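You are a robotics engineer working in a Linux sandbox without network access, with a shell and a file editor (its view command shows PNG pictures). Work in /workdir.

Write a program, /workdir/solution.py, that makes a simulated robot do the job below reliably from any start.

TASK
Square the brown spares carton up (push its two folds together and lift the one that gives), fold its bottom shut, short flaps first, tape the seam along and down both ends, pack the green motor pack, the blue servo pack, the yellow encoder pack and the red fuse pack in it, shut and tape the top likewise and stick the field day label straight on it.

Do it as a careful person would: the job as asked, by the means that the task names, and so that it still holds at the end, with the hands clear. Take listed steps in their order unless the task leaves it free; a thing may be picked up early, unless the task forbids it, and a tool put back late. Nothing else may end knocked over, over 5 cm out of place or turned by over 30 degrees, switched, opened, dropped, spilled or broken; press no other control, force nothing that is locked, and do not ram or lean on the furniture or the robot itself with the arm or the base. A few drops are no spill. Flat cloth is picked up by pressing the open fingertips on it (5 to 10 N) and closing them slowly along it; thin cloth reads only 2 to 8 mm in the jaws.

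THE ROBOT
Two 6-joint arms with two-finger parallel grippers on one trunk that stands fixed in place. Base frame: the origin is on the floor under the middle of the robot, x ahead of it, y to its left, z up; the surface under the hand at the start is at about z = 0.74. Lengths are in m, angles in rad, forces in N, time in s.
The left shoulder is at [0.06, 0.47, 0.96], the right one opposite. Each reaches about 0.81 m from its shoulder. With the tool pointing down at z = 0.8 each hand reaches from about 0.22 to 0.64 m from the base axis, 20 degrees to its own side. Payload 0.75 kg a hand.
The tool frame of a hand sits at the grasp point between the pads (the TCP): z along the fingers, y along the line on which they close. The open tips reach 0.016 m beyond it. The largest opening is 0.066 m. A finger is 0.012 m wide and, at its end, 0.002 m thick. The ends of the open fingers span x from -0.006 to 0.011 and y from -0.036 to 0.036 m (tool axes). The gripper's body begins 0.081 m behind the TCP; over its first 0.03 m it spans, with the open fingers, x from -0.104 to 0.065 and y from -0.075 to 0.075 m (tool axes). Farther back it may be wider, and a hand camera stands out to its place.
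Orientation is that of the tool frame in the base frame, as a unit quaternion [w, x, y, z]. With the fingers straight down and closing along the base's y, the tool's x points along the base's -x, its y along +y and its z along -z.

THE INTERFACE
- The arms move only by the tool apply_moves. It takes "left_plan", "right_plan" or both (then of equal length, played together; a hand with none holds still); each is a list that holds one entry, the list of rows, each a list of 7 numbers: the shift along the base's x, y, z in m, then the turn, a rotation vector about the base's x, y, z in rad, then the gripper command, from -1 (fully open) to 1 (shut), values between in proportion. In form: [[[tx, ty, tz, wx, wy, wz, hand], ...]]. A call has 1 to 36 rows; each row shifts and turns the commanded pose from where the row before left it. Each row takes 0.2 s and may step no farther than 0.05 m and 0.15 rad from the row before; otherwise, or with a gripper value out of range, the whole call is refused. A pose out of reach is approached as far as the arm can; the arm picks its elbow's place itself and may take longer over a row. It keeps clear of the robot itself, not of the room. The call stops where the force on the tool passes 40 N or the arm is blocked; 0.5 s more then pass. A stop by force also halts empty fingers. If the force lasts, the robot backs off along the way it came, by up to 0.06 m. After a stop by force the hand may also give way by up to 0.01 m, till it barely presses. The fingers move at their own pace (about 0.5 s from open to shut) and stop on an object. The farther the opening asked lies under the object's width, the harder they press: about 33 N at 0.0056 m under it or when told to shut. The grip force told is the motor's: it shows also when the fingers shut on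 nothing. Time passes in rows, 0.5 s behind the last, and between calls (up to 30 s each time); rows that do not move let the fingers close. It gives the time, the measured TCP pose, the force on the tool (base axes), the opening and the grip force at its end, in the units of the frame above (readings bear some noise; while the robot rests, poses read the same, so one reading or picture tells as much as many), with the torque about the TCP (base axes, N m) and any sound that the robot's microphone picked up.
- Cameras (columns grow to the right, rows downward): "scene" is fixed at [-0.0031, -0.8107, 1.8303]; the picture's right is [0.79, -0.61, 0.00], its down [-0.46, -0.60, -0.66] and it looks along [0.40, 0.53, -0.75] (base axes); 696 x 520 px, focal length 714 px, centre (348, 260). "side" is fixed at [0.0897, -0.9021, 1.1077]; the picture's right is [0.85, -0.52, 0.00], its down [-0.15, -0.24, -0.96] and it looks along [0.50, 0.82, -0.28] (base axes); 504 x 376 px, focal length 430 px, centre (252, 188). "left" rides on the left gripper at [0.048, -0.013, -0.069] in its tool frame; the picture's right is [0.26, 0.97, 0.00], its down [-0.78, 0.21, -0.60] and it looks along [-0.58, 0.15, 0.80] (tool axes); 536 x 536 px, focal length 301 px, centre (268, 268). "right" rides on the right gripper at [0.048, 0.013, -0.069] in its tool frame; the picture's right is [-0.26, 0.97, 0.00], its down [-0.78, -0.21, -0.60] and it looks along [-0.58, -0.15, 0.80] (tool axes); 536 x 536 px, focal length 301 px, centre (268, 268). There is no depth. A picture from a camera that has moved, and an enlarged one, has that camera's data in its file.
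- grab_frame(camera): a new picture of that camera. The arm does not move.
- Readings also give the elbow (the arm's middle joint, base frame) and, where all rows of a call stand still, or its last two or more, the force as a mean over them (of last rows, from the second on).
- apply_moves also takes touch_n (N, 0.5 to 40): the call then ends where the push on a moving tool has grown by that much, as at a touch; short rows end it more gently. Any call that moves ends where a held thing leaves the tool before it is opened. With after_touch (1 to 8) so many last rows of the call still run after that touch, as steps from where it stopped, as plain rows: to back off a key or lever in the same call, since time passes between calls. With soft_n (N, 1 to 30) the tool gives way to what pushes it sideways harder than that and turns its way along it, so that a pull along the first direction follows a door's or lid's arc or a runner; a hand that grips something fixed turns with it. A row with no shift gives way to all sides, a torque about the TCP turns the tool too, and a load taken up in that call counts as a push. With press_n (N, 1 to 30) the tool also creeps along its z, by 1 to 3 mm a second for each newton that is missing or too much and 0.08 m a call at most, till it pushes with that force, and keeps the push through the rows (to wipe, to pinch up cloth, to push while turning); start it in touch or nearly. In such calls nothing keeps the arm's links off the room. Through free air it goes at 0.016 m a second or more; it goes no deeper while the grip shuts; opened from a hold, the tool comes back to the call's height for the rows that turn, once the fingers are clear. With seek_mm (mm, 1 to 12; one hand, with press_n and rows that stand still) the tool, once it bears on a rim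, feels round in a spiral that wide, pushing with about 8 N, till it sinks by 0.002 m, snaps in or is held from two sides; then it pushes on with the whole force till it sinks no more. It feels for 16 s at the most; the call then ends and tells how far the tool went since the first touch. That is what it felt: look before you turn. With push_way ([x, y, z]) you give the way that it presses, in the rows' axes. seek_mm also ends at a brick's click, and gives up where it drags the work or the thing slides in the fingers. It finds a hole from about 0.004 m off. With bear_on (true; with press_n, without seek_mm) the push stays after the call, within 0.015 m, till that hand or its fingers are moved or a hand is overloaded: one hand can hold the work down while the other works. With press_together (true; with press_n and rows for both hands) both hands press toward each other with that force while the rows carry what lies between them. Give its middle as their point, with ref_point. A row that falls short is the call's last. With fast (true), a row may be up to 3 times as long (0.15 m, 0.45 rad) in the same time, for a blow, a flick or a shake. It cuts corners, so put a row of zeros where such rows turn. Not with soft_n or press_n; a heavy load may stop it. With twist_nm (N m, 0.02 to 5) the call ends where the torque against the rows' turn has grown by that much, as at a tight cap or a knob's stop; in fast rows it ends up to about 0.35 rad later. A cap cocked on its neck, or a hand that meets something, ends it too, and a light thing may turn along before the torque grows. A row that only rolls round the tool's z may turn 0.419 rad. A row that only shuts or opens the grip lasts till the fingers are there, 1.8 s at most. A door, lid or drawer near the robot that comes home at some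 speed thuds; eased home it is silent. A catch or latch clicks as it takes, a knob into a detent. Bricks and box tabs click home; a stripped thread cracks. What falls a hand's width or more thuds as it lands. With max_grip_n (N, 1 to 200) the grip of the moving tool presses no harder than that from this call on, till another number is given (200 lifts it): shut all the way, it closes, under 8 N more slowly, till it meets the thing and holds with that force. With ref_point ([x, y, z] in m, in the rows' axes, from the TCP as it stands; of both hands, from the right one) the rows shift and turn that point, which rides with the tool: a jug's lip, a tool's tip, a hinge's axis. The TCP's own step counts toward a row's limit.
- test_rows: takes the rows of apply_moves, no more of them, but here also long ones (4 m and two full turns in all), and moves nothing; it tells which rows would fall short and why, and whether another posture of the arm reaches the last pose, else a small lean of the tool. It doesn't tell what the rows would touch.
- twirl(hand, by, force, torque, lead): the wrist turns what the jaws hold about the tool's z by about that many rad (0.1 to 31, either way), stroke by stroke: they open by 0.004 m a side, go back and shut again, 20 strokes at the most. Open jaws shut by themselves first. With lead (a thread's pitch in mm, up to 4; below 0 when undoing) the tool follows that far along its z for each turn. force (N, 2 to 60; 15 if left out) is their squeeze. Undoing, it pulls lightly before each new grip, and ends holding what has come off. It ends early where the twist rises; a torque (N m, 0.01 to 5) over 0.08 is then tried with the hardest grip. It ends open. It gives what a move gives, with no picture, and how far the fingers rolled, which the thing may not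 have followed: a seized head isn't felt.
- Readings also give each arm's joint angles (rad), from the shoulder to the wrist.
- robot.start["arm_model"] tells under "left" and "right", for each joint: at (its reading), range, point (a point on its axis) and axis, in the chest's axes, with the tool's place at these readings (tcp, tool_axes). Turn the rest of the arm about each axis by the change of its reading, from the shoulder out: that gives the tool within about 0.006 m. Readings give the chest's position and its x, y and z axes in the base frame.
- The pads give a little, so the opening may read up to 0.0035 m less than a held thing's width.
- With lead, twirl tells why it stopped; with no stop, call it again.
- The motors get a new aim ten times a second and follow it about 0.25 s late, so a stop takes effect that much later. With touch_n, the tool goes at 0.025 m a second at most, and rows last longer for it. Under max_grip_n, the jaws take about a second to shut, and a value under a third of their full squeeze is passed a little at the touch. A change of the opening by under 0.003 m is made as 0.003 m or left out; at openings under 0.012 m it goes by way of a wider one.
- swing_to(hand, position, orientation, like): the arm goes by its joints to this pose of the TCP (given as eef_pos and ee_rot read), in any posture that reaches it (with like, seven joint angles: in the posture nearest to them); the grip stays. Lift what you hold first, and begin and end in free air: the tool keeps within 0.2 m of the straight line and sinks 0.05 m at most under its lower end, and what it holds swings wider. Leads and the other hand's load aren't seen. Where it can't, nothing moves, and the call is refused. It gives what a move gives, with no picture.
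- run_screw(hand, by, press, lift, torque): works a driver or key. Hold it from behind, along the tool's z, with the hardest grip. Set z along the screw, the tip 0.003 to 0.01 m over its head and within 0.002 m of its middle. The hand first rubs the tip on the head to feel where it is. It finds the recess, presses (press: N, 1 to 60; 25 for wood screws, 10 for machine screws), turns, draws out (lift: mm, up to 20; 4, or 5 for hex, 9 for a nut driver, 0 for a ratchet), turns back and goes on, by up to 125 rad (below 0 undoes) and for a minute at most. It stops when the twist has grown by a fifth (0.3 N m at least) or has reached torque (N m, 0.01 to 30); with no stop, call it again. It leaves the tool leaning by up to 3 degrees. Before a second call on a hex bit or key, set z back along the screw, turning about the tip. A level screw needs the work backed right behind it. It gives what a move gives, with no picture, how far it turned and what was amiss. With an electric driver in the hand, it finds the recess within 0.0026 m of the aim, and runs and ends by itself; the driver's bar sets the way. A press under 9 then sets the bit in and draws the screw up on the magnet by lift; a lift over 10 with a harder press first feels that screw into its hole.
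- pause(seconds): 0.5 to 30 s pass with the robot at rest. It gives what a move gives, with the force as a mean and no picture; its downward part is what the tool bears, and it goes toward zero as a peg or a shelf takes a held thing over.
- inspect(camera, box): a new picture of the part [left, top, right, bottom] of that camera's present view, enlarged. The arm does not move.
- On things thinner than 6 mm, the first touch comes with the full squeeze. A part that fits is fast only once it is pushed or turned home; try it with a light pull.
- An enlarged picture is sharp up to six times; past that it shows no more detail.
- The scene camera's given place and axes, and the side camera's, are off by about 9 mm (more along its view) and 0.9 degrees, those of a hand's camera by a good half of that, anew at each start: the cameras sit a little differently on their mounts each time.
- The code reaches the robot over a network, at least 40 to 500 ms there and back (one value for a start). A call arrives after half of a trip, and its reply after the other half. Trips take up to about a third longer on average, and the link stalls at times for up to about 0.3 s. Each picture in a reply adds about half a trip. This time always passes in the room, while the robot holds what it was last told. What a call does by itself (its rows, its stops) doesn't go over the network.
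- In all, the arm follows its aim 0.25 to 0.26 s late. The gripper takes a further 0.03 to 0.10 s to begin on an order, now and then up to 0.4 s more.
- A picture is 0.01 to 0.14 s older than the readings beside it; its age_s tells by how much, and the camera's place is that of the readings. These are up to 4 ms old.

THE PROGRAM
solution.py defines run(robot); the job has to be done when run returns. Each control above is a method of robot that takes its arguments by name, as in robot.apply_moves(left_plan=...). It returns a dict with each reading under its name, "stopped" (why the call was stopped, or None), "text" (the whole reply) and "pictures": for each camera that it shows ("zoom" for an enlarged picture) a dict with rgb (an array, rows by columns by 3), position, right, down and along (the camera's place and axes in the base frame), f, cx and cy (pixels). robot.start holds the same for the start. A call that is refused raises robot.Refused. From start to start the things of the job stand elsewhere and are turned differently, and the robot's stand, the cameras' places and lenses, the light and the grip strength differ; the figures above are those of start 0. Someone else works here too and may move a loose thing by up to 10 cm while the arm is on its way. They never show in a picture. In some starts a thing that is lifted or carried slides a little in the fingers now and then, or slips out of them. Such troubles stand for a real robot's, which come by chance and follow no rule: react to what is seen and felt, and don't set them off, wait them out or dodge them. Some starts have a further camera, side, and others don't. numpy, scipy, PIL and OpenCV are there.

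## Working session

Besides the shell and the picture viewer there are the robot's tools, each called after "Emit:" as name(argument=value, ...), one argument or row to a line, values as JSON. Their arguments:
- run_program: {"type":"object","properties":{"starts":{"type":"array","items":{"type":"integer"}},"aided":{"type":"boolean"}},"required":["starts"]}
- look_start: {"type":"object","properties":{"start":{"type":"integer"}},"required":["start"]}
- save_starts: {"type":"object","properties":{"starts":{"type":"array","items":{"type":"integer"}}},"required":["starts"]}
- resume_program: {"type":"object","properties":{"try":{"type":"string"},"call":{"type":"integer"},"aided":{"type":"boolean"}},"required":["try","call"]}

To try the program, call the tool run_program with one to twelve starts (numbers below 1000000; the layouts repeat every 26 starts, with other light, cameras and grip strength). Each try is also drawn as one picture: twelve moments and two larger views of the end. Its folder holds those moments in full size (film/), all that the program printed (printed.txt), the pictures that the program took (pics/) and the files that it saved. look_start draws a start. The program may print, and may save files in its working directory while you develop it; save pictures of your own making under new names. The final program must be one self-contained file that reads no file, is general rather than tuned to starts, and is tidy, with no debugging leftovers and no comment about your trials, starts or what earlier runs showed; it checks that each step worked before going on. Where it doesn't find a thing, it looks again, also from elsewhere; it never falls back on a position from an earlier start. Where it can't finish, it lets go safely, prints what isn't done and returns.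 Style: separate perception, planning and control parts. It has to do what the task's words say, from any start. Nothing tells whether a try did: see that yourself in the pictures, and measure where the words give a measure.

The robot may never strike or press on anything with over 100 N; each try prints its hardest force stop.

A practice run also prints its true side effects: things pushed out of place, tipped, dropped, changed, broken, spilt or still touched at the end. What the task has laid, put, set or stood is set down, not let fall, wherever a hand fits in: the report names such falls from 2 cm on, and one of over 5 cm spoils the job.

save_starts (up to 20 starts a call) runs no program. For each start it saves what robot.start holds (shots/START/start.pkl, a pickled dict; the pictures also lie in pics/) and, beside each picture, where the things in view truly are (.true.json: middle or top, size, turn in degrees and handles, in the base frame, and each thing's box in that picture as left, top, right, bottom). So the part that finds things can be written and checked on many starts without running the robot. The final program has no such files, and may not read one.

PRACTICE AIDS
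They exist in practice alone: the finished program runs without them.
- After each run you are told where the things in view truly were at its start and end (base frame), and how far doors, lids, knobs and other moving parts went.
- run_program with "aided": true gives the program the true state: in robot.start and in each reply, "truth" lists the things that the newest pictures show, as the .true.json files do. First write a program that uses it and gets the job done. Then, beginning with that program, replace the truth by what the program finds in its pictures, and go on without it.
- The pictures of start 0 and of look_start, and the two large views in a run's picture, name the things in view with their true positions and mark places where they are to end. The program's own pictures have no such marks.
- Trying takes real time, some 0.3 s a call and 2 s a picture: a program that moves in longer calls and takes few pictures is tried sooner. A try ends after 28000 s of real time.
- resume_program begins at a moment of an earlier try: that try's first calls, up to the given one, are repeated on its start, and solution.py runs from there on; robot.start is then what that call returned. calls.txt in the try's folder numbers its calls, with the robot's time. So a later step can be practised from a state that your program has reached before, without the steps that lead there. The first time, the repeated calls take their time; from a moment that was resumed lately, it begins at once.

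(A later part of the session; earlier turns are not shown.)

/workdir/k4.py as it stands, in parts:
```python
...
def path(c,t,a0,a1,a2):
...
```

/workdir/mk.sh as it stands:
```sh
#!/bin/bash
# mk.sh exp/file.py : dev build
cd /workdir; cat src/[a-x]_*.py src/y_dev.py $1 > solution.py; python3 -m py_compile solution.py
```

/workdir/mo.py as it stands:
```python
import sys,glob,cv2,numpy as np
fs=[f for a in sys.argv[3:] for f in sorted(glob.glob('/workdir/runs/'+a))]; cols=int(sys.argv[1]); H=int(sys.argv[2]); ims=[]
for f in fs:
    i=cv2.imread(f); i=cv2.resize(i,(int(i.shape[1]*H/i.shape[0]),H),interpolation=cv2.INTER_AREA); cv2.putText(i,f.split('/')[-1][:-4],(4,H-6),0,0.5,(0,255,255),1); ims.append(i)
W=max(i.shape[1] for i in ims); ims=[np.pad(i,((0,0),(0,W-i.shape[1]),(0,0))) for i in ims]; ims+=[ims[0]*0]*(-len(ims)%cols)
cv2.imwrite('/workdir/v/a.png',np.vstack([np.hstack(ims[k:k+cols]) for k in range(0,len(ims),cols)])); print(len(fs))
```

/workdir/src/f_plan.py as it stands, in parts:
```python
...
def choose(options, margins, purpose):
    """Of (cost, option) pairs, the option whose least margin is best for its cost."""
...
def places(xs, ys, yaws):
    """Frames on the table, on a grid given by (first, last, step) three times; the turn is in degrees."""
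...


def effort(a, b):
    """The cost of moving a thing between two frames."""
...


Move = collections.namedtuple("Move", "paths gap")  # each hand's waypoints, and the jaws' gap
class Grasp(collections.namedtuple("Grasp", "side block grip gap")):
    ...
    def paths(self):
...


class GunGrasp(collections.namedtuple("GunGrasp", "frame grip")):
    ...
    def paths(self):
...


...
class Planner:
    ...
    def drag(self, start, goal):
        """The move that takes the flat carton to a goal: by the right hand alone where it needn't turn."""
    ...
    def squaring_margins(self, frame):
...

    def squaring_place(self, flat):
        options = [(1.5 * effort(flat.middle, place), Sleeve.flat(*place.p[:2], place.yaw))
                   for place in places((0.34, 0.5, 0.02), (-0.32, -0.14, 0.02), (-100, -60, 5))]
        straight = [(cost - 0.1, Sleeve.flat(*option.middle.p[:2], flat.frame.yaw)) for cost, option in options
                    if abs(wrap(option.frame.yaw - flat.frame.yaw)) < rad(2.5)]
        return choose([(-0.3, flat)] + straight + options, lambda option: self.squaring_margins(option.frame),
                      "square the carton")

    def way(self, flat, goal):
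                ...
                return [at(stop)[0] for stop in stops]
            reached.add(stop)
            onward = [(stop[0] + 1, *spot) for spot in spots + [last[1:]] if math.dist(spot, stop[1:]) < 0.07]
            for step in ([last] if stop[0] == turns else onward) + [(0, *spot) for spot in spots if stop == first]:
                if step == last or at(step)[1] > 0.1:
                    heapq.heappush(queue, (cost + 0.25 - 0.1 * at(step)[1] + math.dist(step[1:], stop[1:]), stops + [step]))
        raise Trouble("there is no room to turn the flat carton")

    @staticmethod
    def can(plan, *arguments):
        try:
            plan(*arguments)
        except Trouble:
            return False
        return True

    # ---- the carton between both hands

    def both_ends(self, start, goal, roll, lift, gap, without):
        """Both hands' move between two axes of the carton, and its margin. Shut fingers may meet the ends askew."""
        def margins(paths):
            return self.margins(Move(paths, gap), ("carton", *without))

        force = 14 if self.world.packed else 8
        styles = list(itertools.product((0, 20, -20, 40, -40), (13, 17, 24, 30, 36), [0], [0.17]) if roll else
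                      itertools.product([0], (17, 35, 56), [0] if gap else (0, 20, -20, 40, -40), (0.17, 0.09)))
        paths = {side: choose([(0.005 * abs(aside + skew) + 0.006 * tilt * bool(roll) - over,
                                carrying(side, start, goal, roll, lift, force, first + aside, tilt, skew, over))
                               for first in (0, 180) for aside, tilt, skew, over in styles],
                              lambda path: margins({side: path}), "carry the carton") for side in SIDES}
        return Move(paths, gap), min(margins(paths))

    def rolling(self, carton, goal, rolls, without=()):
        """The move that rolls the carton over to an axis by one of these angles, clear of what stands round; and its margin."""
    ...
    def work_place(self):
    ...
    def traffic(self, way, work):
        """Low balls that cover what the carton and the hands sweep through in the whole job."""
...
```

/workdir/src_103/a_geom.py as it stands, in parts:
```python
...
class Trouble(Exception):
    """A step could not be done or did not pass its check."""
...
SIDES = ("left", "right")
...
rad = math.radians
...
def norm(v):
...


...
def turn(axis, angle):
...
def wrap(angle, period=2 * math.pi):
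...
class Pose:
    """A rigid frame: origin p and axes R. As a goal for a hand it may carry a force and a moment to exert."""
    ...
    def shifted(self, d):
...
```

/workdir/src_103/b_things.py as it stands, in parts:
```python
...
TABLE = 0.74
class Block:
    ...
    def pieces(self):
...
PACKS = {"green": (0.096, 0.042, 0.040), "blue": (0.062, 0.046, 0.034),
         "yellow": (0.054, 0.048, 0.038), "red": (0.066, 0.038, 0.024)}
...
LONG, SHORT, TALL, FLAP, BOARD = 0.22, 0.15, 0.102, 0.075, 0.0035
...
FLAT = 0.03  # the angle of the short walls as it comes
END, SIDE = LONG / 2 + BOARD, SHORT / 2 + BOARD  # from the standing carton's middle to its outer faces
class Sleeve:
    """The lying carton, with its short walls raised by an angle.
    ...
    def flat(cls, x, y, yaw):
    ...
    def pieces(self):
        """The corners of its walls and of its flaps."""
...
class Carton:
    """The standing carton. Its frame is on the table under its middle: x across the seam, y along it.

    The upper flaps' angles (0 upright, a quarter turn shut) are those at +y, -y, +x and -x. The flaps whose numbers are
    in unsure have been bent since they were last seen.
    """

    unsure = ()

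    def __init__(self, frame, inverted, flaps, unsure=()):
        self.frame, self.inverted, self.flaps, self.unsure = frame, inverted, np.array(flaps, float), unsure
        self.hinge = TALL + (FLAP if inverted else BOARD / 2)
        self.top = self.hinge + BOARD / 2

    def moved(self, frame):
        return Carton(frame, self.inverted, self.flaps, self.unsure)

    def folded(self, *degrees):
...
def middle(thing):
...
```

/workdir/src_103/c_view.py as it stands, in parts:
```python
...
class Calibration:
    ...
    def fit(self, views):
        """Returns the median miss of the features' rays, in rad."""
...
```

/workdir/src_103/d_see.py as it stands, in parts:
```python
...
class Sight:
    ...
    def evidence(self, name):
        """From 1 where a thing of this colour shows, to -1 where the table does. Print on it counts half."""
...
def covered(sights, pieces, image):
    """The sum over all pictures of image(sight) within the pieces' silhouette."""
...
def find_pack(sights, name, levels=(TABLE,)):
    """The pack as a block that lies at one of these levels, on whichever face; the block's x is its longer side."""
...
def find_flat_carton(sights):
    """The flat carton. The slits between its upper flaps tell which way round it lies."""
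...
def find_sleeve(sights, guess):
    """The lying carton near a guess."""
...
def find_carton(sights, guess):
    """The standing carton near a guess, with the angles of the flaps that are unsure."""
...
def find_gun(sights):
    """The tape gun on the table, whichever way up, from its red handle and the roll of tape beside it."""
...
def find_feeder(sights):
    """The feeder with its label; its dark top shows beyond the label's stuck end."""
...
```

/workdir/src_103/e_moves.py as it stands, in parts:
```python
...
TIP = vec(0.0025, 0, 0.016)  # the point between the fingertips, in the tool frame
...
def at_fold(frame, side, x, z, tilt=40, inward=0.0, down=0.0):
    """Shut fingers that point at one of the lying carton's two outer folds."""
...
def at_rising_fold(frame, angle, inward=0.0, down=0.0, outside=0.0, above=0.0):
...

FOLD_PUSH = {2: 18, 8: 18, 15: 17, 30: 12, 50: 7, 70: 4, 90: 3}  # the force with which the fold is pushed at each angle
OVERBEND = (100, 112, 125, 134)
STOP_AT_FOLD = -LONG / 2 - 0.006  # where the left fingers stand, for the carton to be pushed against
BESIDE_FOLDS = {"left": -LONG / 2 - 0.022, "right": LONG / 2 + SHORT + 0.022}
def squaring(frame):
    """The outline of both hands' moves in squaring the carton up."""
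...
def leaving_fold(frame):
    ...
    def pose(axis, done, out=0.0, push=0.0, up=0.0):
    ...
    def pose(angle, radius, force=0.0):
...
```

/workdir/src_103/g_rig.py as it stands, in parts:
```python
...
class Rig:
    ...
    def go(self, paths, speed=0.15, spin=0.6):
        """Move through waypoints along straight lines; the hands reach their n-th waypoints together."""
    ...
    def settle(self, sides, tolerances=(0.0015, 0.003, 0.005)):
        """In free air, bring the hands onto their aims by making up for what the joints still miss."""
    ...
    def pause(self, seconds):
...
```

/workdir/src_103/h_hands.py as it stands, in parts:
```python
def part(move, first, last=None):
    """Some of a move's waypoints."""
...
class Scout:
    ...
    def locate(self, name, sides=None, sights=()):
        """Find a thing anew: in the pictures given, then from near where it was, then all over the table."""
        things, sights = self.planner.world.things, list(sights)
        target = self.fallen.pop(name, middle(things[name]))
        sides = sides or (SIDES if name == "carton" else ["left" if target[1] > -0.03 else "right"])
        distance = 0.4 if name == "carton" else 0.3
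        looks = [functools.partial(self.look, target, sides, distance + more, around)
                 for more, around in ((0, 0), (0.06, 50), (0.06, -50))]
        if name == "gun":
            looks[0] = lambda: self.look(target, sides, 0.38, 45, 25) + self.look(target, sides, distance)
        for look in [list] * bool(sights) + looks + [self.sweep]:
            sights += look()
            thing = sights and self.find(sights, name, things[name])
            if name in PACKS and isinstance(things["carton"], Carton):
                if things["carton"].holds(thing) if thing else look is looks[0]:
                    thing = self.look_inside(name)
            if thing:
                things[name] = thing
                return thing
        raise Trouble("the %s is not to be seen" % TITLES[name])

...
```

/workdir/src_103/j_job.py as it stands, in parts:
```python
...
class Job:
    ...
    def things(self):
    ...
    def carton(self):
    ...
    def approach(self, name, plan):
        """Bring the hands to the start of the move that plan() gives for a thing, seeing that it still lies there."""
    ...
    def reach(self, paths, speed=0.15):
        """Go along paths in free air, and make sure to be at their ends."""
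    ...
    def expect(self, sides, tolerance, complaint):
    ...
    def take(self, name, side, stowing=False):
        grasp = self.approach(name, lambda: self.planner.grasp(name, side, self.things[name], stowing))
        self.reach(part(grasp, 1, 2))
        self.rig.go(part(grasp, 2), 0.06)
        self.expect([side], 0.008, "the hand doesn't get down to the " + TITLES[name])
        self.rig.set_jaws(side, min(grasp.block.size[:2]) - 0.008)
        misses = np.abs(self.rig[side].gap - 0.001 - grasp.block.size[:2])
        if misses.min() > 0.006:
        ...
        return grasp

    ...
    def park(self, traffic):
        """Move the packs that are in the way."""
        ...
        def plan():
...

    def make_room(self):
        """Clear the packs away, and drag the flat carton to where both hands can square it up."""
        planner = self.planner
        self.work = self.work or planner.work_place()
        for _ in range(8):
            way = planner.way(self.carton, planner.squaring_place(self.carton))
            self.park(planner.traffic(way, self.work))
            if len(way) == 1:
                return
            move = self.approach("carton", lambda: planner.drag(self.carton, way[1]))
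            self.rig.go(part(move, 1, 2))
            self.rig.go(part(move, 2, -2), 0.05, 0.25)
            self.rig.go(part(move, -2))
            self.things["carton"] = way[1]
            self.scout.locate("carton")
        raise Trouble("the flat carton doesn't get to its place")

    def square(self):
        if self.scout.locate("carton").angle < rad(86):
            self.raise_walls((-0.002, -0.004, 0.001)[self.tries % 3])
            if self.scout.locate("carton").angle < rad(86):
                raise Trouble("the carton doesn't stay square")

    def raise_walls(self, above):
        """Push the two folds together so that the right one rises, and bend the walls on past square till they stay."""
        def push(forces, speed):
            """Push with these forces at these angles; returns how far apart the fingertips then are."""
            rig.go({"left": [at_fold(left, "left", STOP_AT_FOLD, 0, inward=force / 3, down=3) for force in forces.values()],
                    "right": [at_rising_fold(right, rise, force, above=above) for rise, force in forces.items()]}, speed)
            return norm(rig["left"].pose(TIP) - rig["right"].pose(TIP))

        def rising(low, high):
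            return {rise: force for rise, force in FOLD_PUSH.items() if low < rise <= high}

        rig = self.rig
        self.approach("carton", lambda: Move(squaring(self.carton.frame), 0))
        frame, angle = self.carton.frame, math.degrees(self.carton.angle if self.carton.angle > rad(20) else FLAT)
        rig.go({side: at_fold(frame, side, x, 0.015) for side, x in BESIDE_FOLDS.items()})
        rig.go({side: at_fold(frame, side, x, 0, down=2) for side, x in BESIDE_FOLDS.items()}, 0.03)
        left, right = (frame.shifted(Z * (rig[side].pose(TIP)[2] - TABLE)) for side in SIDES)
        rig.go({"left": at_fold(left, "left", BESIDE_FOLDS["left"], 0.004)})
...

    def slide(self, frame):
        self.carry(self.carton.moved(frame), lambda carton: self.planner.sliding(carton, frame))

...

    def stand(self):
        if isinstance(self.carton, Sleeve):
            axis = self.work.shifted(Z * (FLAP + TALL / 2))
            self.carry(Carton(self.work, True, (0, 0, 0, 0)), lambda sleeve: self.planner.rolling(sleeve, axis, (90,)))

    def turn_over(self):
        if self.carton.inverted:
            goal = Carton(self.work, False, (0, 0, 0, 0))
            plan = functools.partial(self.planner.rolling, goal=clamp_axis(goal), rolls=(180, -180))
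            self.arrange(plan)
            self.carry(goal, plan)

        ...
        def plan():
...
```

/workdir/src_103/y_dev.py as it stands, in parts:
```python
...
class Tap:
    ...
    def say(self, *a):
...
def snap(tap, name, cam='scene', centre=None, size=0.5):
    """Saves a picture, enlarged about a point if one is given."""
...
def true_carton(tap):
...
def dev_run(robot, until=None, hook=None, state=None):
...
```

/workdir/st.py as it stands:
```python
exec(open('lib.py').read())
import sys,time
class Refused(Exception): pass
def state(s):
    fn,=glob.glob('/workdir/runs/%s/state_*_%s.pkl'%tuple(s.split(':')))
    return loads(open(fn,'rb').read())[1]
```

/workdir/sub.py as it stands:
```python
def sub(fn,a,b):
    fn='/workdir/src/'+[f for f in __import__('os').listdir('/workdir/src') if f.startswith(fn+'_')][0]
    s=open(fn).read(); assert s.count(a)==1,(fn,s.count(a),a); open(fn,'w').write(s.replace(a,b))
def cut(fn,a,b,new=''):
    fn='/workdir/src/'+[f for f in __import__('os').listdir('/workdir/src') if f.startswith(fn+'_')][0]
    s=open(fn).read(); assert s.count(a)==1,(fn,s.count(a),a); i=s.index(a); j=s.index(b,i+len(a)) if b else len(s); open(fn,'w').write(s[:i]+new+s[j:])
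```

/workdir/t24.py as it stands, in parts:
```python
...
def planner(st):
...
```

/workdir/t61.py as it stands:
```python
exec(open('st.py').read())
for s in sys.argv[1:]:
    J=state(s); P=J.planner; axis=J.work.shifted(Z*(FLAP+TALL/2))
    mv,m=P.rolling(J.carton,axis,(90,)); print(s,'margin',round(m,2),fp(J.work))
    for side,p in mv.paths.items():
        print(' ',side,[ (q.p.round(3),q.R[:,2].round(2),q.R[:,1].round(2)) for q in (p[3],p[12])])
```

```bash
cd /workdir; python3 t61.py 104_start44:266 104_start47:254 104_start51:158 104_start49:161 104_start27:158 104_start42:196 | sed 's/array//g'
cat > exp/q9.py <<'E'
def hook(job,tap):
    rig=job.rig
    axis = job.work.shifted(Z * (FLAP + TALL / 2))
    move = job.approach("carton", lambda: job.planner.rolling(job.carton, axis, (90,))[0])
    job.reach(part(move, 1, 2))
    rig.go(part(move, 2, 4), 0.05)
    for k in range(4,13):
        rig.go(part(move,k,k+1),0.06,0.4)
        if k in (4,5,6,7,9,12):
            snap(tap,'k%d'%k,'scene',(0.42,-0.1,0.85),0.55); tap.say(true_carton(tap))
    raise SystemExit
def run(robot):
    try: dev_run(robot, hook=hook, state='104_start51:158')
    except SystemExit: pass
E
./mk.sh exp/q9.py
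```

```text
104_start44:266 margin 0.9 (0.390 -0.170 30.0)
  left [(([0.452, 0.201, 0.826]), ([-0.12, -0.93, -0.36]), ([ 0.91, -0.25,  0.34])), (([ 0.329, -0.056,  0.932]), ([ 0.38, -0.92, -0.05]), ([ 0.3 ,  0.17, -0.94]))]
  right [(([ 0.394, -0.046,  0.826]), ([-0.06,  0.93, -0.35]), ([-0.74,  0.2 ,  0.64])), (([ 0.452, -0.283,  0.933]), ([-0.2 ,  0.95, -0.25]), ([0.56, 0.32, 0.77]))]
104_start47:254 margin 0.98 (0.410 -0.140 35.0)
  left [(([0.414, 0.026, 0.825]), ([ 0.13, -0.96, -0.26]), ([0.94, 0.03, 0.34])), (([ 0.339, -0.032,  0.901]), ([ 0.49, -0.87, -0.03]), ([ 0.28,  0.2 , -0.94]))]
  right [(([ 0.429, -0.227,  0.829]), ([-0.22,  0.82, -0.52]), ([-0.94, -0.03,  0.34])), (([ 0.484, -0.247,  0.9  ]), ([-0.4 ,  0.92, -0.07]), ([0.28, 0.2 , 0.94]))]
104_start51:158 margin 0.49 (0.435 -0.150 32.5)
  left [(([0.4  , 0.059, 0.824]), ([ 0.29, -0.93, -0.22]), ([0.96, 0.29, 0.  ])), (([ 0.368, -0.039,  0.9  ]), ([ 0.54, -0.84, -0.  ]), ([-0.,  0., -1.]))]
  right [(([ 0.478, -0.184,  0.826]), ([-0.4 ,  0.84, -0.36]), ([-0.9 , -0.28,  0.34])), (([ 0.505, -0.259,  0.9  ]), ([-0.42,  0.91, -0.05]), ([0.29, 0.18, 0.94]))]
104_start49:161 margin 1.01 (0.410 -0.140 35.0)
  left [(([0.359, 0.062, 0.825]), ([ 0.38, -0.89, -0.26]), ([0.9 , 0.28, 0.34])), (([ 0.339, -0.032,  0.901]), ([ 0.49, -0.87, -0.03]), ([ 0.28,  0.2 , -0.94]))]
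  right [(([ 0.442, -0.181,  0.824]), ([-0.48,  0.84, -0.24]), ([-0.73, -0.23,  0.64])), (([ 0.483, -0.247,  0.901]), ([-0.39,  0.91, -0.17]), ([0.53, 0.37, 0.77]))]
104_start27:158 margin 1.15 (0.430 -0.150 32.5)
  left [(([0.473, 0.016, 0.824]), ([ 0.04, -0.97, -0.22]), ([1.  , 0.04, 0.  ])), (([ 0.363, -0.039,  0.9  ]), ([ 0.54, -0.84, -0.  ]), ([-0.,  0., -1.]))]
  right [(([ 0.488, -0.24 ,  0.824]), ([-0.24,  0.94, -0.24]), ([-0.77, -0.03,  0.64])), (([ 0.498, -0.26 ,  0.901]), ([-0.35,  0.92, -0.17]), ([0.54, 0.35, 0.77]))]
104_start42:196 margin 0.45 (0.430 -0.150 32.5)
  left [(([0.354, 0.064, 0.824]), ([ 0.44, -0.87, -0.22]), ([ 0.89,  0.45, -0.  ])), (([ 0.363, -0.039,  0.9  ]), ([ 0.54, -0.84,  0.  ]), ([ 0.,  0., -1.]))]
  right [(([ 0.471, -0.164,  0.825]), ([-0.52,  0.82, -0.26]), ([-0.84, -0.42,  0.34])), (([ 0.5  , -0.259,  0.9  ]), ([-0.45,  0.89, -0.03]), ([0.29, 0.18, 0.94]))]
```

Emit:
resume_program(
  try="104_start51",
  call=158,
  aided=true,
)

```text
start 51: the program ran to its end; ended at 354 s after 27 calls; force stops 0; side effects: sp carton right is still touched; sp carton left is still touched; picture: runs/107_start51/film.png
truly, at the start (base frame, m): brown spares carton middle [0.52, -0.175, 0.742], turned -90.0 degrees; green motor pack middle [0.439, 0.077, 0.76], turned -136.0 degrees; brown spares carton inside top [0.475, -0.175, 0.818], turned -90.0 degrees; blue servo pack middle [0.533, 0.196, 0.757], turned -100.0 degrees; yellow encoder pack middle [0.448, 0.231, 0.759], turned -25.0 degrees; red fuse pack middle [0.541, 0.092, 0.752], turned -51.0 degrees; field day label middle [0.625, 0.07, 0.815], turned -90.0 degrees; brown spares carton back bottom flap middle [0.431, -0.325, 0.751], turned to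 0.0 degrees (shut 90.0, open 0.0); brown spares carton back wall middle [0.52, -0.325, 0.751], turned to 178.0 degrees (shut 90.0, open 0.0); brown spares carton right bottom flap middle [0.435, -0.36, 0.744], turned to -0.0 degrees (shut 90.0, open 0.0); brown spares carton right wall middle [0.52, -0.36, 0.744], turned to 2.0 degrees (shut 90.0, open 0.0); brown spares carton front bottom flap middle [0.431, -0.175, 0.742], turned to 0.0 degrees (shut 90.0, open 0.0); brown spares carton left bottom flap middle [0.435, -0.14, 0.748], turned to 0.0 degrees (shut 90.0, open 0.0); brown spares carton back top flap middle [0.609, -0.325, 0.751], turned to 0.0 degrees (shut 90.0, open 0.0); brown spares carton left wall middle [0.52, -0.14, 0.748], turned to 2.0 degrees (shut 90.0, open 0.0); brown spares carton right top flap middle [0.605, -0.36, 0.744], turned to -0.0 degrees (shut 90.0, open 0.0)
truly, at the end (base frame, m): brown spares carton middle [0.429, -0.147, 0.788], turned -63.0 degrees; green motor pack middle [0.441, 0.402, 0.76], turned -11.0 degrees; brown spares carton inside top [0.404, -0.196, 0.857], turned -63.0 degrees; blue servo pack middle [0.533, 0.196, 0.757], turned -100.0 degrees; yellow encoder pack middle [0.463, 0.298, 0.759], turned -23.0 degrees; red fuse pack middle [0.58, 0.458, 0.752], turned -2.0 degrees; field day label middle [0.625, 0.07, 0.815], turned -90.0 degrees; brown spares carton left wall middle [0.382, -0.056, 0.911], turned to 115.8 degrees (shut 90.0, open 0.0); brown spares carton right wall middle [0.475, -0.237, 0.818], turned to 115.8 degrees (shut 90.0, open 0.0); brown spares carton left bottom flap middle [0.307, -0.095, 0.911], turned to 0.0 degrees (shut 90.0, open 0.0); brown spares carton left top flap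 middle [0.458, -0.017, 0.911], turned to 0.0 degrees (shut 90.0, open 0.0); brown spares carton right top flap middle [0.551, -0.198, 0.818], turned to -0.0 degrees (shut 90.0, open 0.0); brown spares carton right bottom flap middle [0.4, -0.275, 0.818], turned to -0.1 degrees (shut 90.0, open 0.0); brown spares carton back wall middle [0.429, -0.146, 0.941], turned to 64.2 degrees (shut 90.0, open 0.0); brown spares carton back bottom flap middle [0.35, -0.186, 0.941], turned to 0.5 degrees (shut 90.0, open 0.0); brown spares carton back top flap middle [0.508, -0.105, 0.941], turned to 0.0 degrees (shut 90.0, open 0.0)
truly, parts that move: brown spares carton back bottom flap turns from 90 (shut) to 0 (open) degrees: 0 at the start, 0 to 0.7 on the way, 0.5 at the end; brown spares carton back wall turns from 90 (shut) to 0 (open) degrees: 178 at the start, 45 to 178 on the way, 64.2 at the end; brown spares carton right bottom flap turns from 90 (shut) to 0 (open) degrees: -0 at the start, -0.2 to -0 on the way, -0.1 at the end; brown spares carton right wall turns from 90 (shut) to 0 (open) degrees: 2 at the start, 2 to 135 on the way, 115.8 at the end; brown spares carton front bottom flap turns from 90 (shut) to 0 (open) degrees: 0 at the start, 0 to 0.3 on the way, 0.3 at the end; brown spares carton left bottom flap turns from 90 (shut) to 0 (open) degrees: 0 at the start, 0 to 0 on the way, 0 at the end; brown spares carton back top flap turns from 90 (shut) to 0 (open) degrees: 0 at the start, 0 to 0 on the way, 0 at the end; brown spares carton left wall turns from 90 (shut) to 0 (open) degrees: 2 at the start, 2 to 135 on the way, 115.8 at the end
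```

```bash
cd /workdir; grep -v "travel\|grab_\|swing" runs/107_start51/log.txt | cut -c1-200; python3 mo.py 3 400 "107_start51/s_*"
```

```text
168 apply [('l', 6), ('r', 6)] t=331.1 dev_run/hook/reach |l p[0.394 0.08  0.835] e[ 0 -1  1] f[-2  1  2] g45 |r p[ 0.486 -0.208  0.84 ] e[ 1 -2  3] f[-5  0  1] g44
169 apply [('r', 1)] t=332.3 hook/reach/settle |r p[ 0.484 -0.204  0.835] e[ 0  1 -1] f[-5 -1  2] g44
170 apply [('l', 7), ('r', 7)] t=334.6 _run_code/dev_run/hook |l p[0.403 0.058 0.831] e[ 3 -1  6] f[-5 13  0] g45 |r p[ 0.477 -0.187  0.822] e[-1 -3 -4] f[  3 -12   0] g44
171 apply [('l', 7), ('r', 7)] t=337.0 _run_code/dev_run/hook |l p[0.396 0.051 0.91 ] e[-4 -8  4] f[ 3 -1 -4] g45 |r p[ 0.467 -0.168  0.909] e[-11  16   1] f[ 1  0 -2] g44
172 inspe {'camera': 'scene', 'box': [128, 119, 474, 378]} t=337.0 dev_run/hook/snap
#  in [0.403, -0.116, 0.854] y-71.0 tNone bb=0 bt=0 bw=60 lb=0 lt=0 lw=120 rb=0 rt=0 rw=120
173 apply [('l', 3), ('r', 3)] t=339.2 _run_code/dev_run/hook |l p[0.394 0.041 0.912] e[-3 -7  6] f[-4  5  1] g45 |r p[ 0.473 -0.176  0.912] e[-10  17   5] f[-4 -2  2] g44
174 inspe {'camera': 'scene', 'box': [128, 119, 474, 378]} t=339.2 dev_run/hook/snap
#  in [0.406, -0.126, 0.854] y-70.0 tNone bb=0 bt=0 bw=60 lb=0 lt=0 lw=119 rb=0 rt=0 rw=119
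175 apply [('l', 3), ('r', 3)] t=341.4 _run_code/dev_run/hook |l p[0.39  0.029 0.913] e[-3 -7  8] f[-3  5  2] g45 |r p[ 0.48  -0.187  0.912] e[-8 16  6] f[-4 -3  2] g44
176 inspe {'camera': 'scene', 'box': [128, 119, 474, 378]} t=341.4 dev_run/hook/snap
#  in [0.407, -0.135, 0.855] y-68.0 tNone bb=0 bt=0 bw=61 lb=0 lt=0 lw=118 rb=0 rt=0 rw=118
177 apply [('l', 3), ('r', 3)] t=343.7 _run_code/dev_run/hook |l p[0.388 0.017 0.912] e[-2 -7  7] f[-4  7  3] g45 |r p[ 0.484 -0.198  0.908] e[-7 14  4] f[-3 -4  2] g44
178 inspe {'camera': 'scene', 'box': [128, 119, 474, 378]} t=343.7 dev_run/hook/snap
#  in [0.407, -0.142, 0.856] y-67.0 tNone bb=0 bt=0 bw=63 lb=0 lt=0 lw=116 rb=0 rt=0 rw=116
179 apply [('l', 3), ('r', 3)] t=346.1 _run_code/dev_run/hook |l p[0.385 0.007 0.911] e[-1 -5  7] f[-4  6  2] g45 |r p[ 0.488 -0.207  0.906] e[-6 15  4] f[-4 -3  2] g44
180 apply [('l', 3), ('r', 3)] t=347.6 _run_code/dev_run/hook |l p[ 0.381 -0.005  0.91 ] e[-1 -5  7] f[-4  6  2] g45 |r p[ 0.49  -0.217  0.903] e[-7 14  2] f[ 3 -2  3] g44
181 inspe {'camera': 'scene', 'box': [128, 119, 474, 378]} t=347.6 dev_run/hook/snap
#  in [0.406, -0.157, 0.857] y-66.0 tNone bb=0 bt=0 bw=65 lb=0 lt=0 lw=114 rb=0 rt=0 rw=114
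182 apply [('l', 3), ('r', 3)] t=350.0 _run_code/dev_run/hook |l p[ 0.379 -0.017  0.909] e[ 3 -3  8] f[-3  6  3] g45 |r p[ 0.493 -0.226  0.9  ] e[-7 15  0] f[ 7 -2 -1] g44
183 apply [('l', 3), ('r', 3)] t=351.5 _run_code/dev_run/hook |l p[ 0.373 -0.03   0.909] e[ 1 -4  8] f[-4  5  1] g45 |r p[ 0.493 -0.234  0.898] e[-9 16 -2] f[ 8 -2 -2] g44
184 apply [('l', 3), ('r', 3)] t=353.1 _run_code/dev_run/hook |l p[ 0.369 -0.043  0.907] e[ 2 -4  7] f[-3  5  2] g45 |r p[ 0.495 -0.243  0.897] e[-10  16  -3] f[ 7 -2 -2] g44
185 inspe {'camera': 'scene', 'box': [128, 119, 474, 378]} t=353.1 dev_run/hook/snap
#  in [0.404, -0.196, 0.857] y-63.0 tNone bb=0 bt=0 bw=64 lb=0 lt=0 lw=115 rb=0 rt=0 rw=115
6
```

View /workdir/v/a.png

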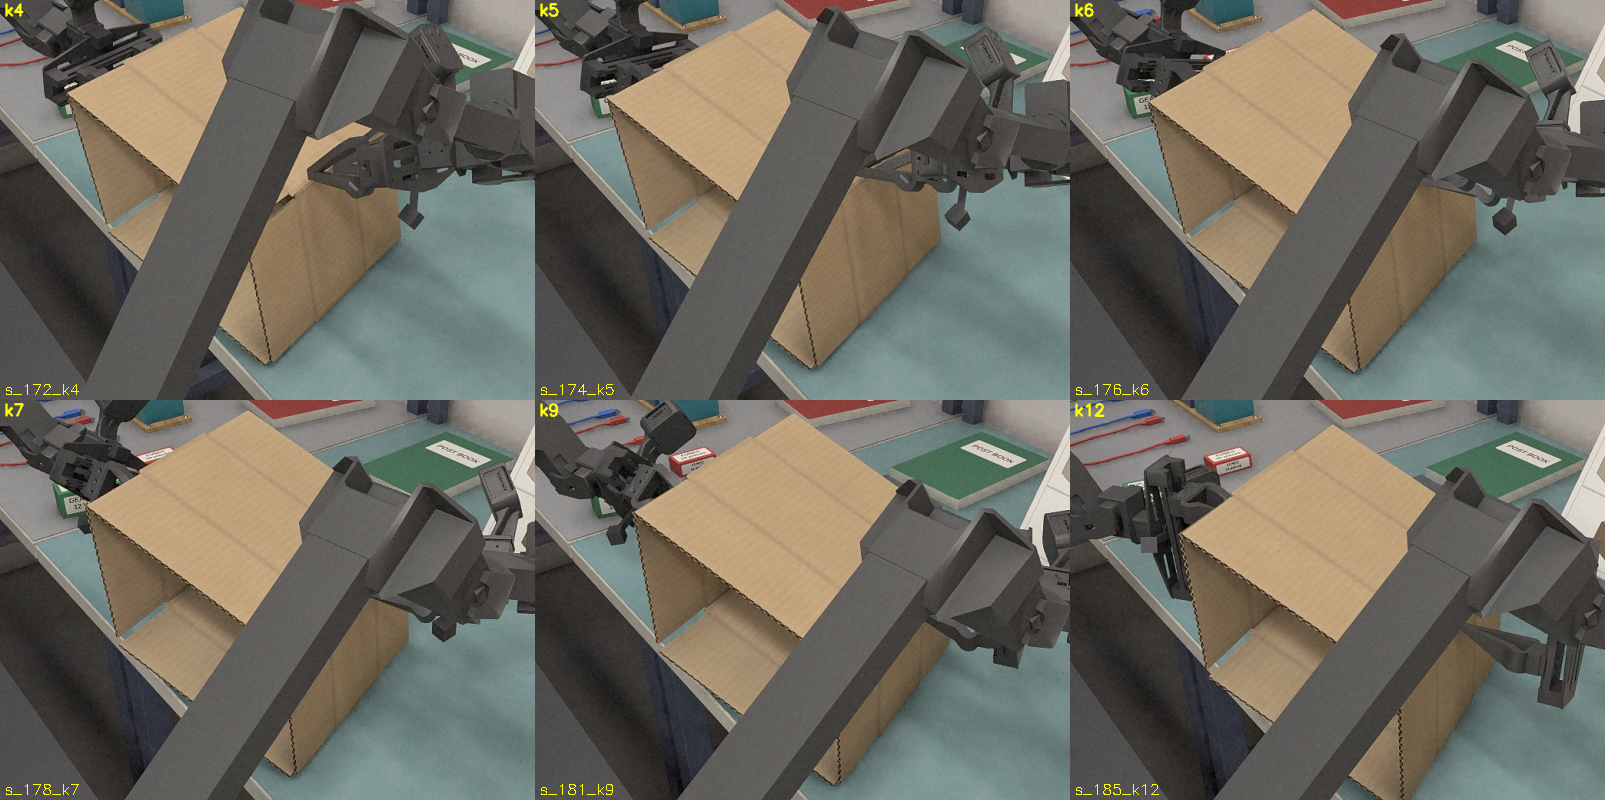

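```bash
cd /workdir; cat > /tmp/ed.py <<'E'
from sub import *
sub('b','''    unsure = ()

''','')
sub('e','FOLD_PUSH = {2: 18, 8: 18, 15: 17,','FOLD_PUSH = {2: 21, 8: 21, 15: 17,')
sub('f','''    def squaring_place(self, flat):
        options = [(1.5 * effort(flat.middle, place), Sleeve.flat(*place.p[:2], place.yaw))
                   for place in places((0.34, 0.5, 0.02), (-0.32, -0.14, 0.02), (-100, -60, 5))]
        straight = [(cost - 0.1, Sleeve.flat(*option.middle.p[:2], flat.frame.yaw)) for cost, option in options
                    if abs(wrap(option.frame.yaw - flat.frame.yaw)) < rad(2.5)]
        return choose([(-0.3, flat)] + straight + options, lambda option: self.squaring_margins(option.frame),
                      "square the carton")
''','''    def squaring_place(self, flat, staying):
        """Where the flat carton is best squared up, with this favour for where it lies."""
        options = [(-staying, flat)]
        for place in places((0.34, 0.5, 0.02), (-0.32, -0.14, 0.02), (-100, -60, 5)):
            cost, straight = 1.5 * effort(flat.middle, place), abs(wrap(place.yaw - flat.frame.yaw)) < rad(4)
            options.append((cost - 0.1 * straight, Sleeve.flat(*place.p[:2], flat.frame.yaw if straight else place.yaw)))
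        return choose(options, lambda option: self.squaring_margins(option.frame), "square the carton")
''')
sub('f','''Shut fingers may meet the ends askew."""''','''Shut fingers may meet the ends askew.

        Steep fingers hold badly, so they are the last choice for lifting.
        """''')
sub('f','0.006 * tilt * bool(roll)','0.05 * tilt * bool(roll)')
sub('h','''    @staticmethod
    def find(sights, name, guess=None):
        if name in PACKS:
            return find_pack(sights, name)
        if name != "carton":
            return find_gun(sights) if name == "gun" else find_feeder(sights)
        if guess is None:
            return find_flat_carton(sights)
        return find_sleeve(sights, guess) if isinstance(guess, Sleeve) else find_carton(sights, guess)

    def locate(self, name, sides=None, sights=()):
        """Find a thing anew: in the pictures given, then from near where it was, then all over the table."""
''','''    @staticmethod
    def find(sights, name, *guesses):
        if name in PACKS:
            return find_pack(sights, name)
        if name != "carton":
            return find_gun(sights) if name == "gun" else find_feeder(sights)
        if not guesses:
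            return find_flat_carton(sights)
        fits = [(find_sleeve if isinstance(guess, Sleeve) else find_carton)(sights, guess) for guess in guesses]
        return max(filter(None, fits), default=None, key=lambda fit: covered(sights, fit.pieces(), lambda s: s.evidence("brown")))

    def locate(self, name, sides=None, sights=(), rivals=()):
        """Find a thing anew: in the pictures given, then from near where it was, then all over the table.

        The rivals are other ways in which it may lie.
        """
''')
sub('h','self.find(sights, name, things[name])','self.find(sights, name, things[name], *rivals)')
sub('j','''        self.expect([side], 0.008, "the hand doesn't''','''        self.rig.settle([side], (0.004,))
        self.expect([side], 0.008, "the hand doesn't''')
cut('j','    def make_room(self):','    def slide(self, frame):','''    def make_room(self):
        """Clear the packs away, and drag the flat carton to where both hands can square it up."""
        planner, staying = self.planner, 0.3
        self.work = self.work or planner.work_place()
        for _ in range(8):
            way = planner.way(self.carton, planner.squaring_place(self.carton, staying))
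            self.park(planner.traffic(way, self.work))
            if len(way) == 1:
                return
            move = self.approach("carton", lambda: planner.drag(self.carton, way[1]))
            self.rig.go(part(move, 1, 2))
            self.rig.go(part(move, 2, -2), 0.05, 0.25)
            self.rig.go(part(move, -2))
            self.things["carton"] = way[1]
            self.scout.locate("carton")
            staying += 0.25 * (len(way) == 2)
        raise Trouble("the flat carton doesn't get to its place")

    def square(self):
        if self.scout.locate("carton").angle < rad(20):
            self.make_room()
        if self.carton.angle < rad(86):
            self.raise_walls((-0.0017, 0, -0.0035)[self.tries % 3])
            if self.scout.locate("carton").angle < rad(86):
                raise Trouble("the carton doesn't stay square")

    def raise_walls(self, above):
        """Push the two folds together so that the right one rises, and bend the walls on past square till they stay."""
        def push(forces, speed):
            """Push with these forces at these angles; returns how far apart the fingertips then are."""
            rig.go({"left": [at_fold(left, "left", STOP_AT_FOLD, 0, inward=0.6 * force, down=3) for force in forces.values()],
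                    "right": [at_rising_fold(right, rise, force, above=above) for rise, force in forces.items()]}, speed)
            return norm(rig["left"].pose(TIP) - arm.pose(TIP))

        def rising(low, high):
            return {rise: force for rise, force in FOLD_PUSH.items() if low < rise <= high}

        rig, arm = self.rig, self.rig["right"]
        self.approach("carton", lambda: Move(squaring(self.carton.frame), 0))
        frame, angle = self.carton.frame, math.degrees(self.carton.angle if self.carton.angle > rad(20) else FLAT)
        rig.go({side: at_fold(frame, side, x, 0.015) for side, x in BESIDE_FOLDS.items()})
        rig.go({side: at_fold(frame, side, x, 0, down=2) for side, x in BESIDE_FOLDS.items()}, 0.03)
        left, right = (frame.shifted(Z * (rig[side].pose(TIP)[2] - TABLE)) for side in SIDES)
        rig.go({"left": at_fold(left, "left", BESIDE_FOLDS["left"], 0.004)})
        self.reach({"left": at_fold(left, "left", STOP_AT_FOLD, 0.004),
                    "right": at_rising_fold(right, angle, outside=0.015, above=above)}, 0.05)
        rig.go({"left": at_fold(left, "left", STOP_AT_FOLD, 0, down=3)}, 0.03)
        if angle < 20:
            rig.go({"right": at_rising_fold(right, angle, 2, outside=-0.008, above=above)}, 0.03)
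            right = right * Pose(X * ((arm.pose.p - arm.aim.p) @ frame.R[:, 0] - 0.008))
        span = push({angle: 3}, 0.04)
        if angle < 20 and span - push(rising(0, 30), 0.025) < 0.01:
            push({2: 6, angle: 0}, 0.04)
            raise Trouble("the fold doesn't give")
        push(rising(max(angle, 30), 90) or {90: 3}, 0.045)
        self.things["carton"] = Sleeve(frame, rad(88))
        self.press_top_fold(right)
        rig.go({"left": leaving_fold(left)})
        rig.go({"right": [at_rising_fold(right, rise, 2, 8) for rise in OVERBEND]}, 0.06)
        rig.pause(8)
        rig.go({"right": [at_rising_fold(right, rise, above=0.004) for rise in OVERBEND[::-1]]
                + [at_rising_fold(right, 88, above=0.03), at_rising_fold(right, 88, above=0.08)]}, 0.06)

    def press_top_fold(self, frame):
        """Bear down on the raised fold, so that the carton stays put while it is bent on."""
        arm = self.rig["right"]
        for rise in (90, 94, 98):
            self.rig.go({"right": at_rising_fold(frame, rise, 2, 8)})
            if arm.aim.p[2] - arm.pose.p[2] < 0.007:
                return
            self.rig.go({"right": at_rising_fold(frame, rise, 3, above=0.002)}, 0.03)
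        raise Trouble("the fingers slide off the raised fold")

    def carry(self, goal, plan, rivals=()):
        """Take the carton between both hands, and set it down as the goal, by the move that the plan gives for it."""
        def gripped():
            return abs(norm(rig["left"].pose(TIP) - rig["right"].pose(TIP)) - 2 * END) < 0.015

        rig = self.rig
        move = self.approach("carton", lambda: plan(self.carton)[0])
        self.reach(part(move, 1, 2))
        for first, last in ((2, 4), (4, 5)):
            rig.go(part(move, first, last), 0.05)
            if not gripped():
                rig.go({side: path[3:0:-1] for side, path in move.paths.items()}, 0.05)
                raise Trouble("the hands haven't got the carton between them")
        rig.go(part(move, 5, -3), 0.06, 0.4)
        rig.go(part(move, -3, -2), 0.04)
        self.things["carton"] = goal
        rig.go(part(move, -2), 0.1)
        self.scout.locate("carton", rivals=rivals)

''')
cut('j','    def stand(self):','    def turn_over(self):','''    def stand(self):
        if self.tries and isinstance(self.carton, Sleeve):
            self.square()
        if isinstance(self.carton, Sleeve):
            axis = self.work.shifted(Z * (FLAP + TALL / 2))
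            self.carry(Carton(self.work, True, (0, 0, 0, 0)), lambda sleeve: self.planner.rolling(sleeve, axis, (90,)),
                       [Sleeve(self.work * Pose(R=turn(Z, rad(-90))), rad(90))])
        if isinstance(self.carton, Sleeve):
            raise Trouble("the carton doesn't stand")

''')
E
PYTHONPATH=. python3 /tmp/ed.py; cat t62.py | head -30; for s in 42 27; do echo == $s; grep "run_tape\|# met" runs/104_start$s/log.txt | grep -v "travel\|grab_\|swing" | grep "roll\|met" | cut -c1-170 | sed 's/apply//' | head -44; done
```

```text
import re,glob,sys
for d in sorted(glob.glob('runs/09[5-9]_*')+glob.glob('runs/10[0-4]_*')):
    try: L=open(d+'/log.txt').read().split('\n')
    except: continue
    rec=None
    for l in L:
        if 'find_held_gun' in l: rec=[]; 
        if rec is None: continue
        m=re.search(r'\|r p\[([^\]]*)\] e\[([^\]]*)\] f\[([^\]]*)\]',l)
        if m and ('roll' in l or 'run_tape/settle' in l):
            e=list(map(int,m.group(2).split())); f=list(map(int,m.group(3).split()))
            a=round(-0.57*e[0]+0.82*e[1]); rec.append(('m' if 'meet' in l else 's' if 'settle' in l else 'r')+'%d,%d'%(a,e[2])+('!' if 'snap' in l else '')+('(%d)'%l.count('rip') if 'rip' in l else ''))
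        if 'TROUBLE' in l or 'STEP' in l:
            if rec: print(d[5:].replace('start',''),'BAD' if 'tape doesn' in l else 'tr ' if 'TROU' in l else 'ok ',' '.join(rec))
            rec=None
== 42
# met carton(0.439 -0.138 34.8) inv [90. 90. 70. 70.] [ 4.4 -3.1 -1.5]
371  [('r', 32)] t=619.0 tape/run_tape/roll |r p[ 0.441 -0.124  1.101] e[  2  -6 -12] f[-1 -4  4] g22 || heard: rip, rip, rip
375  [('r', 31)] t=632.2 tape/run_tape/roll |r p[0.308 0.071 1.047] e[ 0  0 -8] f[ 0 -8  0] g22 || heard: rip, rip, rip, rip, rip
376  [('r', 18)] t=636.5 tape/run_tape/roll |r p[0.282 0.107 1.027] e[0 0 5] f[ 0  4 -4] g22
# met carton(0.470 -0.182 34.8) inv [90. 90. 70. 70.] [ 0.5  9.4 -2.3]
381  [('r', 29)] t=648.1 tape/run_tape/roll |r p[ 0.375 -0.015  1.062] e[15 -9 24] f[2 5 6] g23 || heard: rip, rip, rip
382  [('r', 5)] t=649.9 tape/run_tape/roll |r p[ 0.388 -0.033  1.069] e[ 17 -13  25] f[1 5 8] g24 || heard: rip
383  [('r', 5)] t=651.6 tape/run_tape/roll |r p[ 0.403 -0.053  1.073] e[ 21 -16  27] f[ 1  5 10] g25
384  [('r', 18)] t=656.0 tape/run_tape/roll |r p[0.35  0.014 1.06 ] e[ 4 -1 16] f[ 0 -5  0] g25
386  [('r', 19)] t=662.9 tape/run_tape/roll |r p[ 0.527 -0.244  1.168] e[1 0 7] f[-1  0 -3] g22 || heard: snap
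# met carton(0.441 -0.143 35.7) inv [90. 90. 70. 70.] [ 5.5 -2.6 -2.8]
444  [('r', 32)] t=755.0 tape/run_tape/roll |r p[ 0.436 -0.133  1.1  ] e[  1  -6 -12] f[-2 -4  1] g22 || heard: rip, rip, rip
448  [('r', 31)] t=768.3 tape/run_tape/roll |r p[0.3   0.06  1.048] e[-1  0 -6] f[ 1 -8  0] g22 || heard: rip, rip, rip, rip, rip
449  [('r', 18)] t=772.6 tape/run_tape/roll |r p[0.274 0.095 1.031] e[-1 -1  9] f[ 0  1 -3] g22
# met carton(0.447 -0.151 35.7) inv [90. 90. 70. 70.] [-4.1 13.8 -1.7]
453  [('r', 26)] t=781.9 tape/run_tape/roll |r p[0.326 0.022 1.052] e[-4  1 15] f[-3  9  2] g22 || heard: snap
454  [('r', 9)] t=784.4 tape/run_tape/roll |r p[0.315 0.041 1.051] e[0 1 8] f[-1 -6 -5] g22
456  [('r', 19)] t=791.3 tape/run_tape/roll |r p[ 0.504 -0.216  1.164] e[5 0 4] f[ 5  4 -2] g22
# met carton(0.434 -0.143 35.1) inv [90. 90. 70. 70.] [ 2.5 -6.4 -4.7]
539  [('r', 32)] t=921.6 tape/run_tape/roll |r p[ 0.432 -0.125  1.102] e[  1  -3 -15] f[-1 -4  0] g22 || heard: rip, rip, rip
543  [('r', 31)] t=934.8 tape/run_tape/roll |r p[0.297 0.066 1.051] e[-1  0 -7] f[ 0 -8  0] g22 || heard: rip, rip, rip, rip
544  [('r', 18)] t=939.2 tape/run_tape/roll |r p[0.272 0.103 1.032] e[0 0 9] f[ 0 -1 -3] g22
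# met carton(0.442 -0.155 35.1) inv [90. 90. 70. 70.] [-3.1 14.8 -2.4]
548  [('r', 26)] t=948.7 tape/run_tape/roll |r p[0.325 0.025 1.054] e[-4  3 12] f[-3 10  1] g23 || heard: snap, rip, snap
549  [('r', 9)] t=951.2 tape/run_tape/roll |r p[0.314 0.043 1.055] e[0 0 8] f[-1 -6 -5] g22
551  [('r', 19)] t=958.2 tape/run_tape/roll |r p[ 0.498 -0.216  1.17 ] e[2 0 5] f[ 4  5 -2] g22
== 27
# met carton(0.432 -0.144 34.9) inv [90. 90. 70. 70.] [ 5.6 -1.7 -1.9]
423  [('r', 32)] t=681.9 tape/run_tape/roll |r p[ 0.423 -0.132  1.098] e[  0  -4 -17] f[-1 -4  0] g22 || heard: rip, rip, rip, rip
427  [('r', 31)] t=695.2 tape/run_tape/roll |r p[0.286 0.063 1.041] e[ -5   2 -15] f[ 0 -6 -5] g22 || heard: snap, rip, rip, rip
428  [('r', 18)] t=699.6 tape/run_tape/roll |r p[0.266 0.097 1.032] e[1 0 9] f[ 0  0 -2] g22
# met carton(0.443 -0.160 34.9) inv [90. 90. 70. 70.] [-2.7 13.4 -2.7]
432  [('r', 26)] t=709.3 tape/run_tape/roll |r p[0.321 0.013 1.042] e[-4  1  2] f[-3 10 -5] g23 || heard: rip, snap
433  [('r', 9)] t=712.0 tape/run_tape/roll |r p[0.311 0.032 1.054] e[1 0 8] f[-1 -5 -4] g23
435  [('r', 19)] t=718.9 tape/run_tape/roll |r p[ 0.494 -0.225  1.169] e[2 2 6] f[ 4  4 -2] g23
# met carton(0.436 -0.147 36.8) inv [90. 90. 70. 70.] [ 5.8 -2.5 -4.2]
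495  [('r', 32)] t=815.1 tape/run_tape/roll |r p[ 0.432 -0.14   1.097] e[ 3 -4 -9] f[ 0 -4  2] g22 || heard: rip, rip, rip
499  [('r', 30)] t=828.1 tape/run_tape/roll |r p[0.294 0.047 1.047] e[ 0  0 -4] f[ 0 -6  0] g22 || heard: rip, rip, rip, rip, rip
500  [('r', 17)] t=832.3 tape/run_tape/roll |r p[0.267 0.083 1.027] e[0 1 9] f[ 0  0 -2] g22
# met carton(0.439 -0.151 36.8) inv [90. 90. 70. 70.] [-2.9 13.4 -5.3]
504  [('r', 25)] t=841.1 tape/run_tape/roll |r p[0.312 0.017 1.035] e[-7  5  3] f[-1 11 -4] g22 || heard: rip, rip, snap
505  [('r', 9)] t=843.6 tape/run_tape/roll |r p[0.303 0.034 1.046] e[0 2 8] f[ 0 -5 -5] g22
507  [('r', 19)] t=850.5 tape/run_tape/roll |r p[ 0.496 -0.218  1.162] e[3 2 8] f[ 4  4 -2] g22
# met carton(0.439 -0.151 36.8) inv [90. 90. 70. 70.] [ 7.2 -2.3 -5.2]
567  [('r', 32)] t=955.1 tape/run_tape/roll |r p[ 0.432 -0.144  1.095] e[  0  -6 -15] f[-1 -4  3] g22 || heard: rip
571  [('r', 31)] t=968.3 tape/run_tape/roll |r p[0.295 0.044 1.048] e[ 0 -1 -6] f[ 1 -5  0] g22 || heard: rip, rip, rip, rip, rip
572  [('r', 18)] t=972.7 tape/run_tape/roll |r p[0.267 0.081 1.028] e[-1  0  8] f[ 0  1 -2] g22
# met carton(0.448 -0.163 36.8) inv [90. 90. 70. 70.] [-3.5 12.2 -3.1]
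576  [('r', 25)] t=982.1 tape/run_tape/roll |r p[0.32  0.003 1.04 ] e[-7  0  4] f[-2  8 -4] g23 || heard: rip, snap
577  [('r', 9)] t=984.7 tape/run_tape/roll |r p[0.31  0.022 1.048] e[-1 -1  7] f[-1 -5 -5] g23
579  [('r', 19)] t=991.6 tape/run_tape/roll |r p[ 0.502 -0.229  1.164] e[1 1 6] f[ 2  1 -2] g23
```

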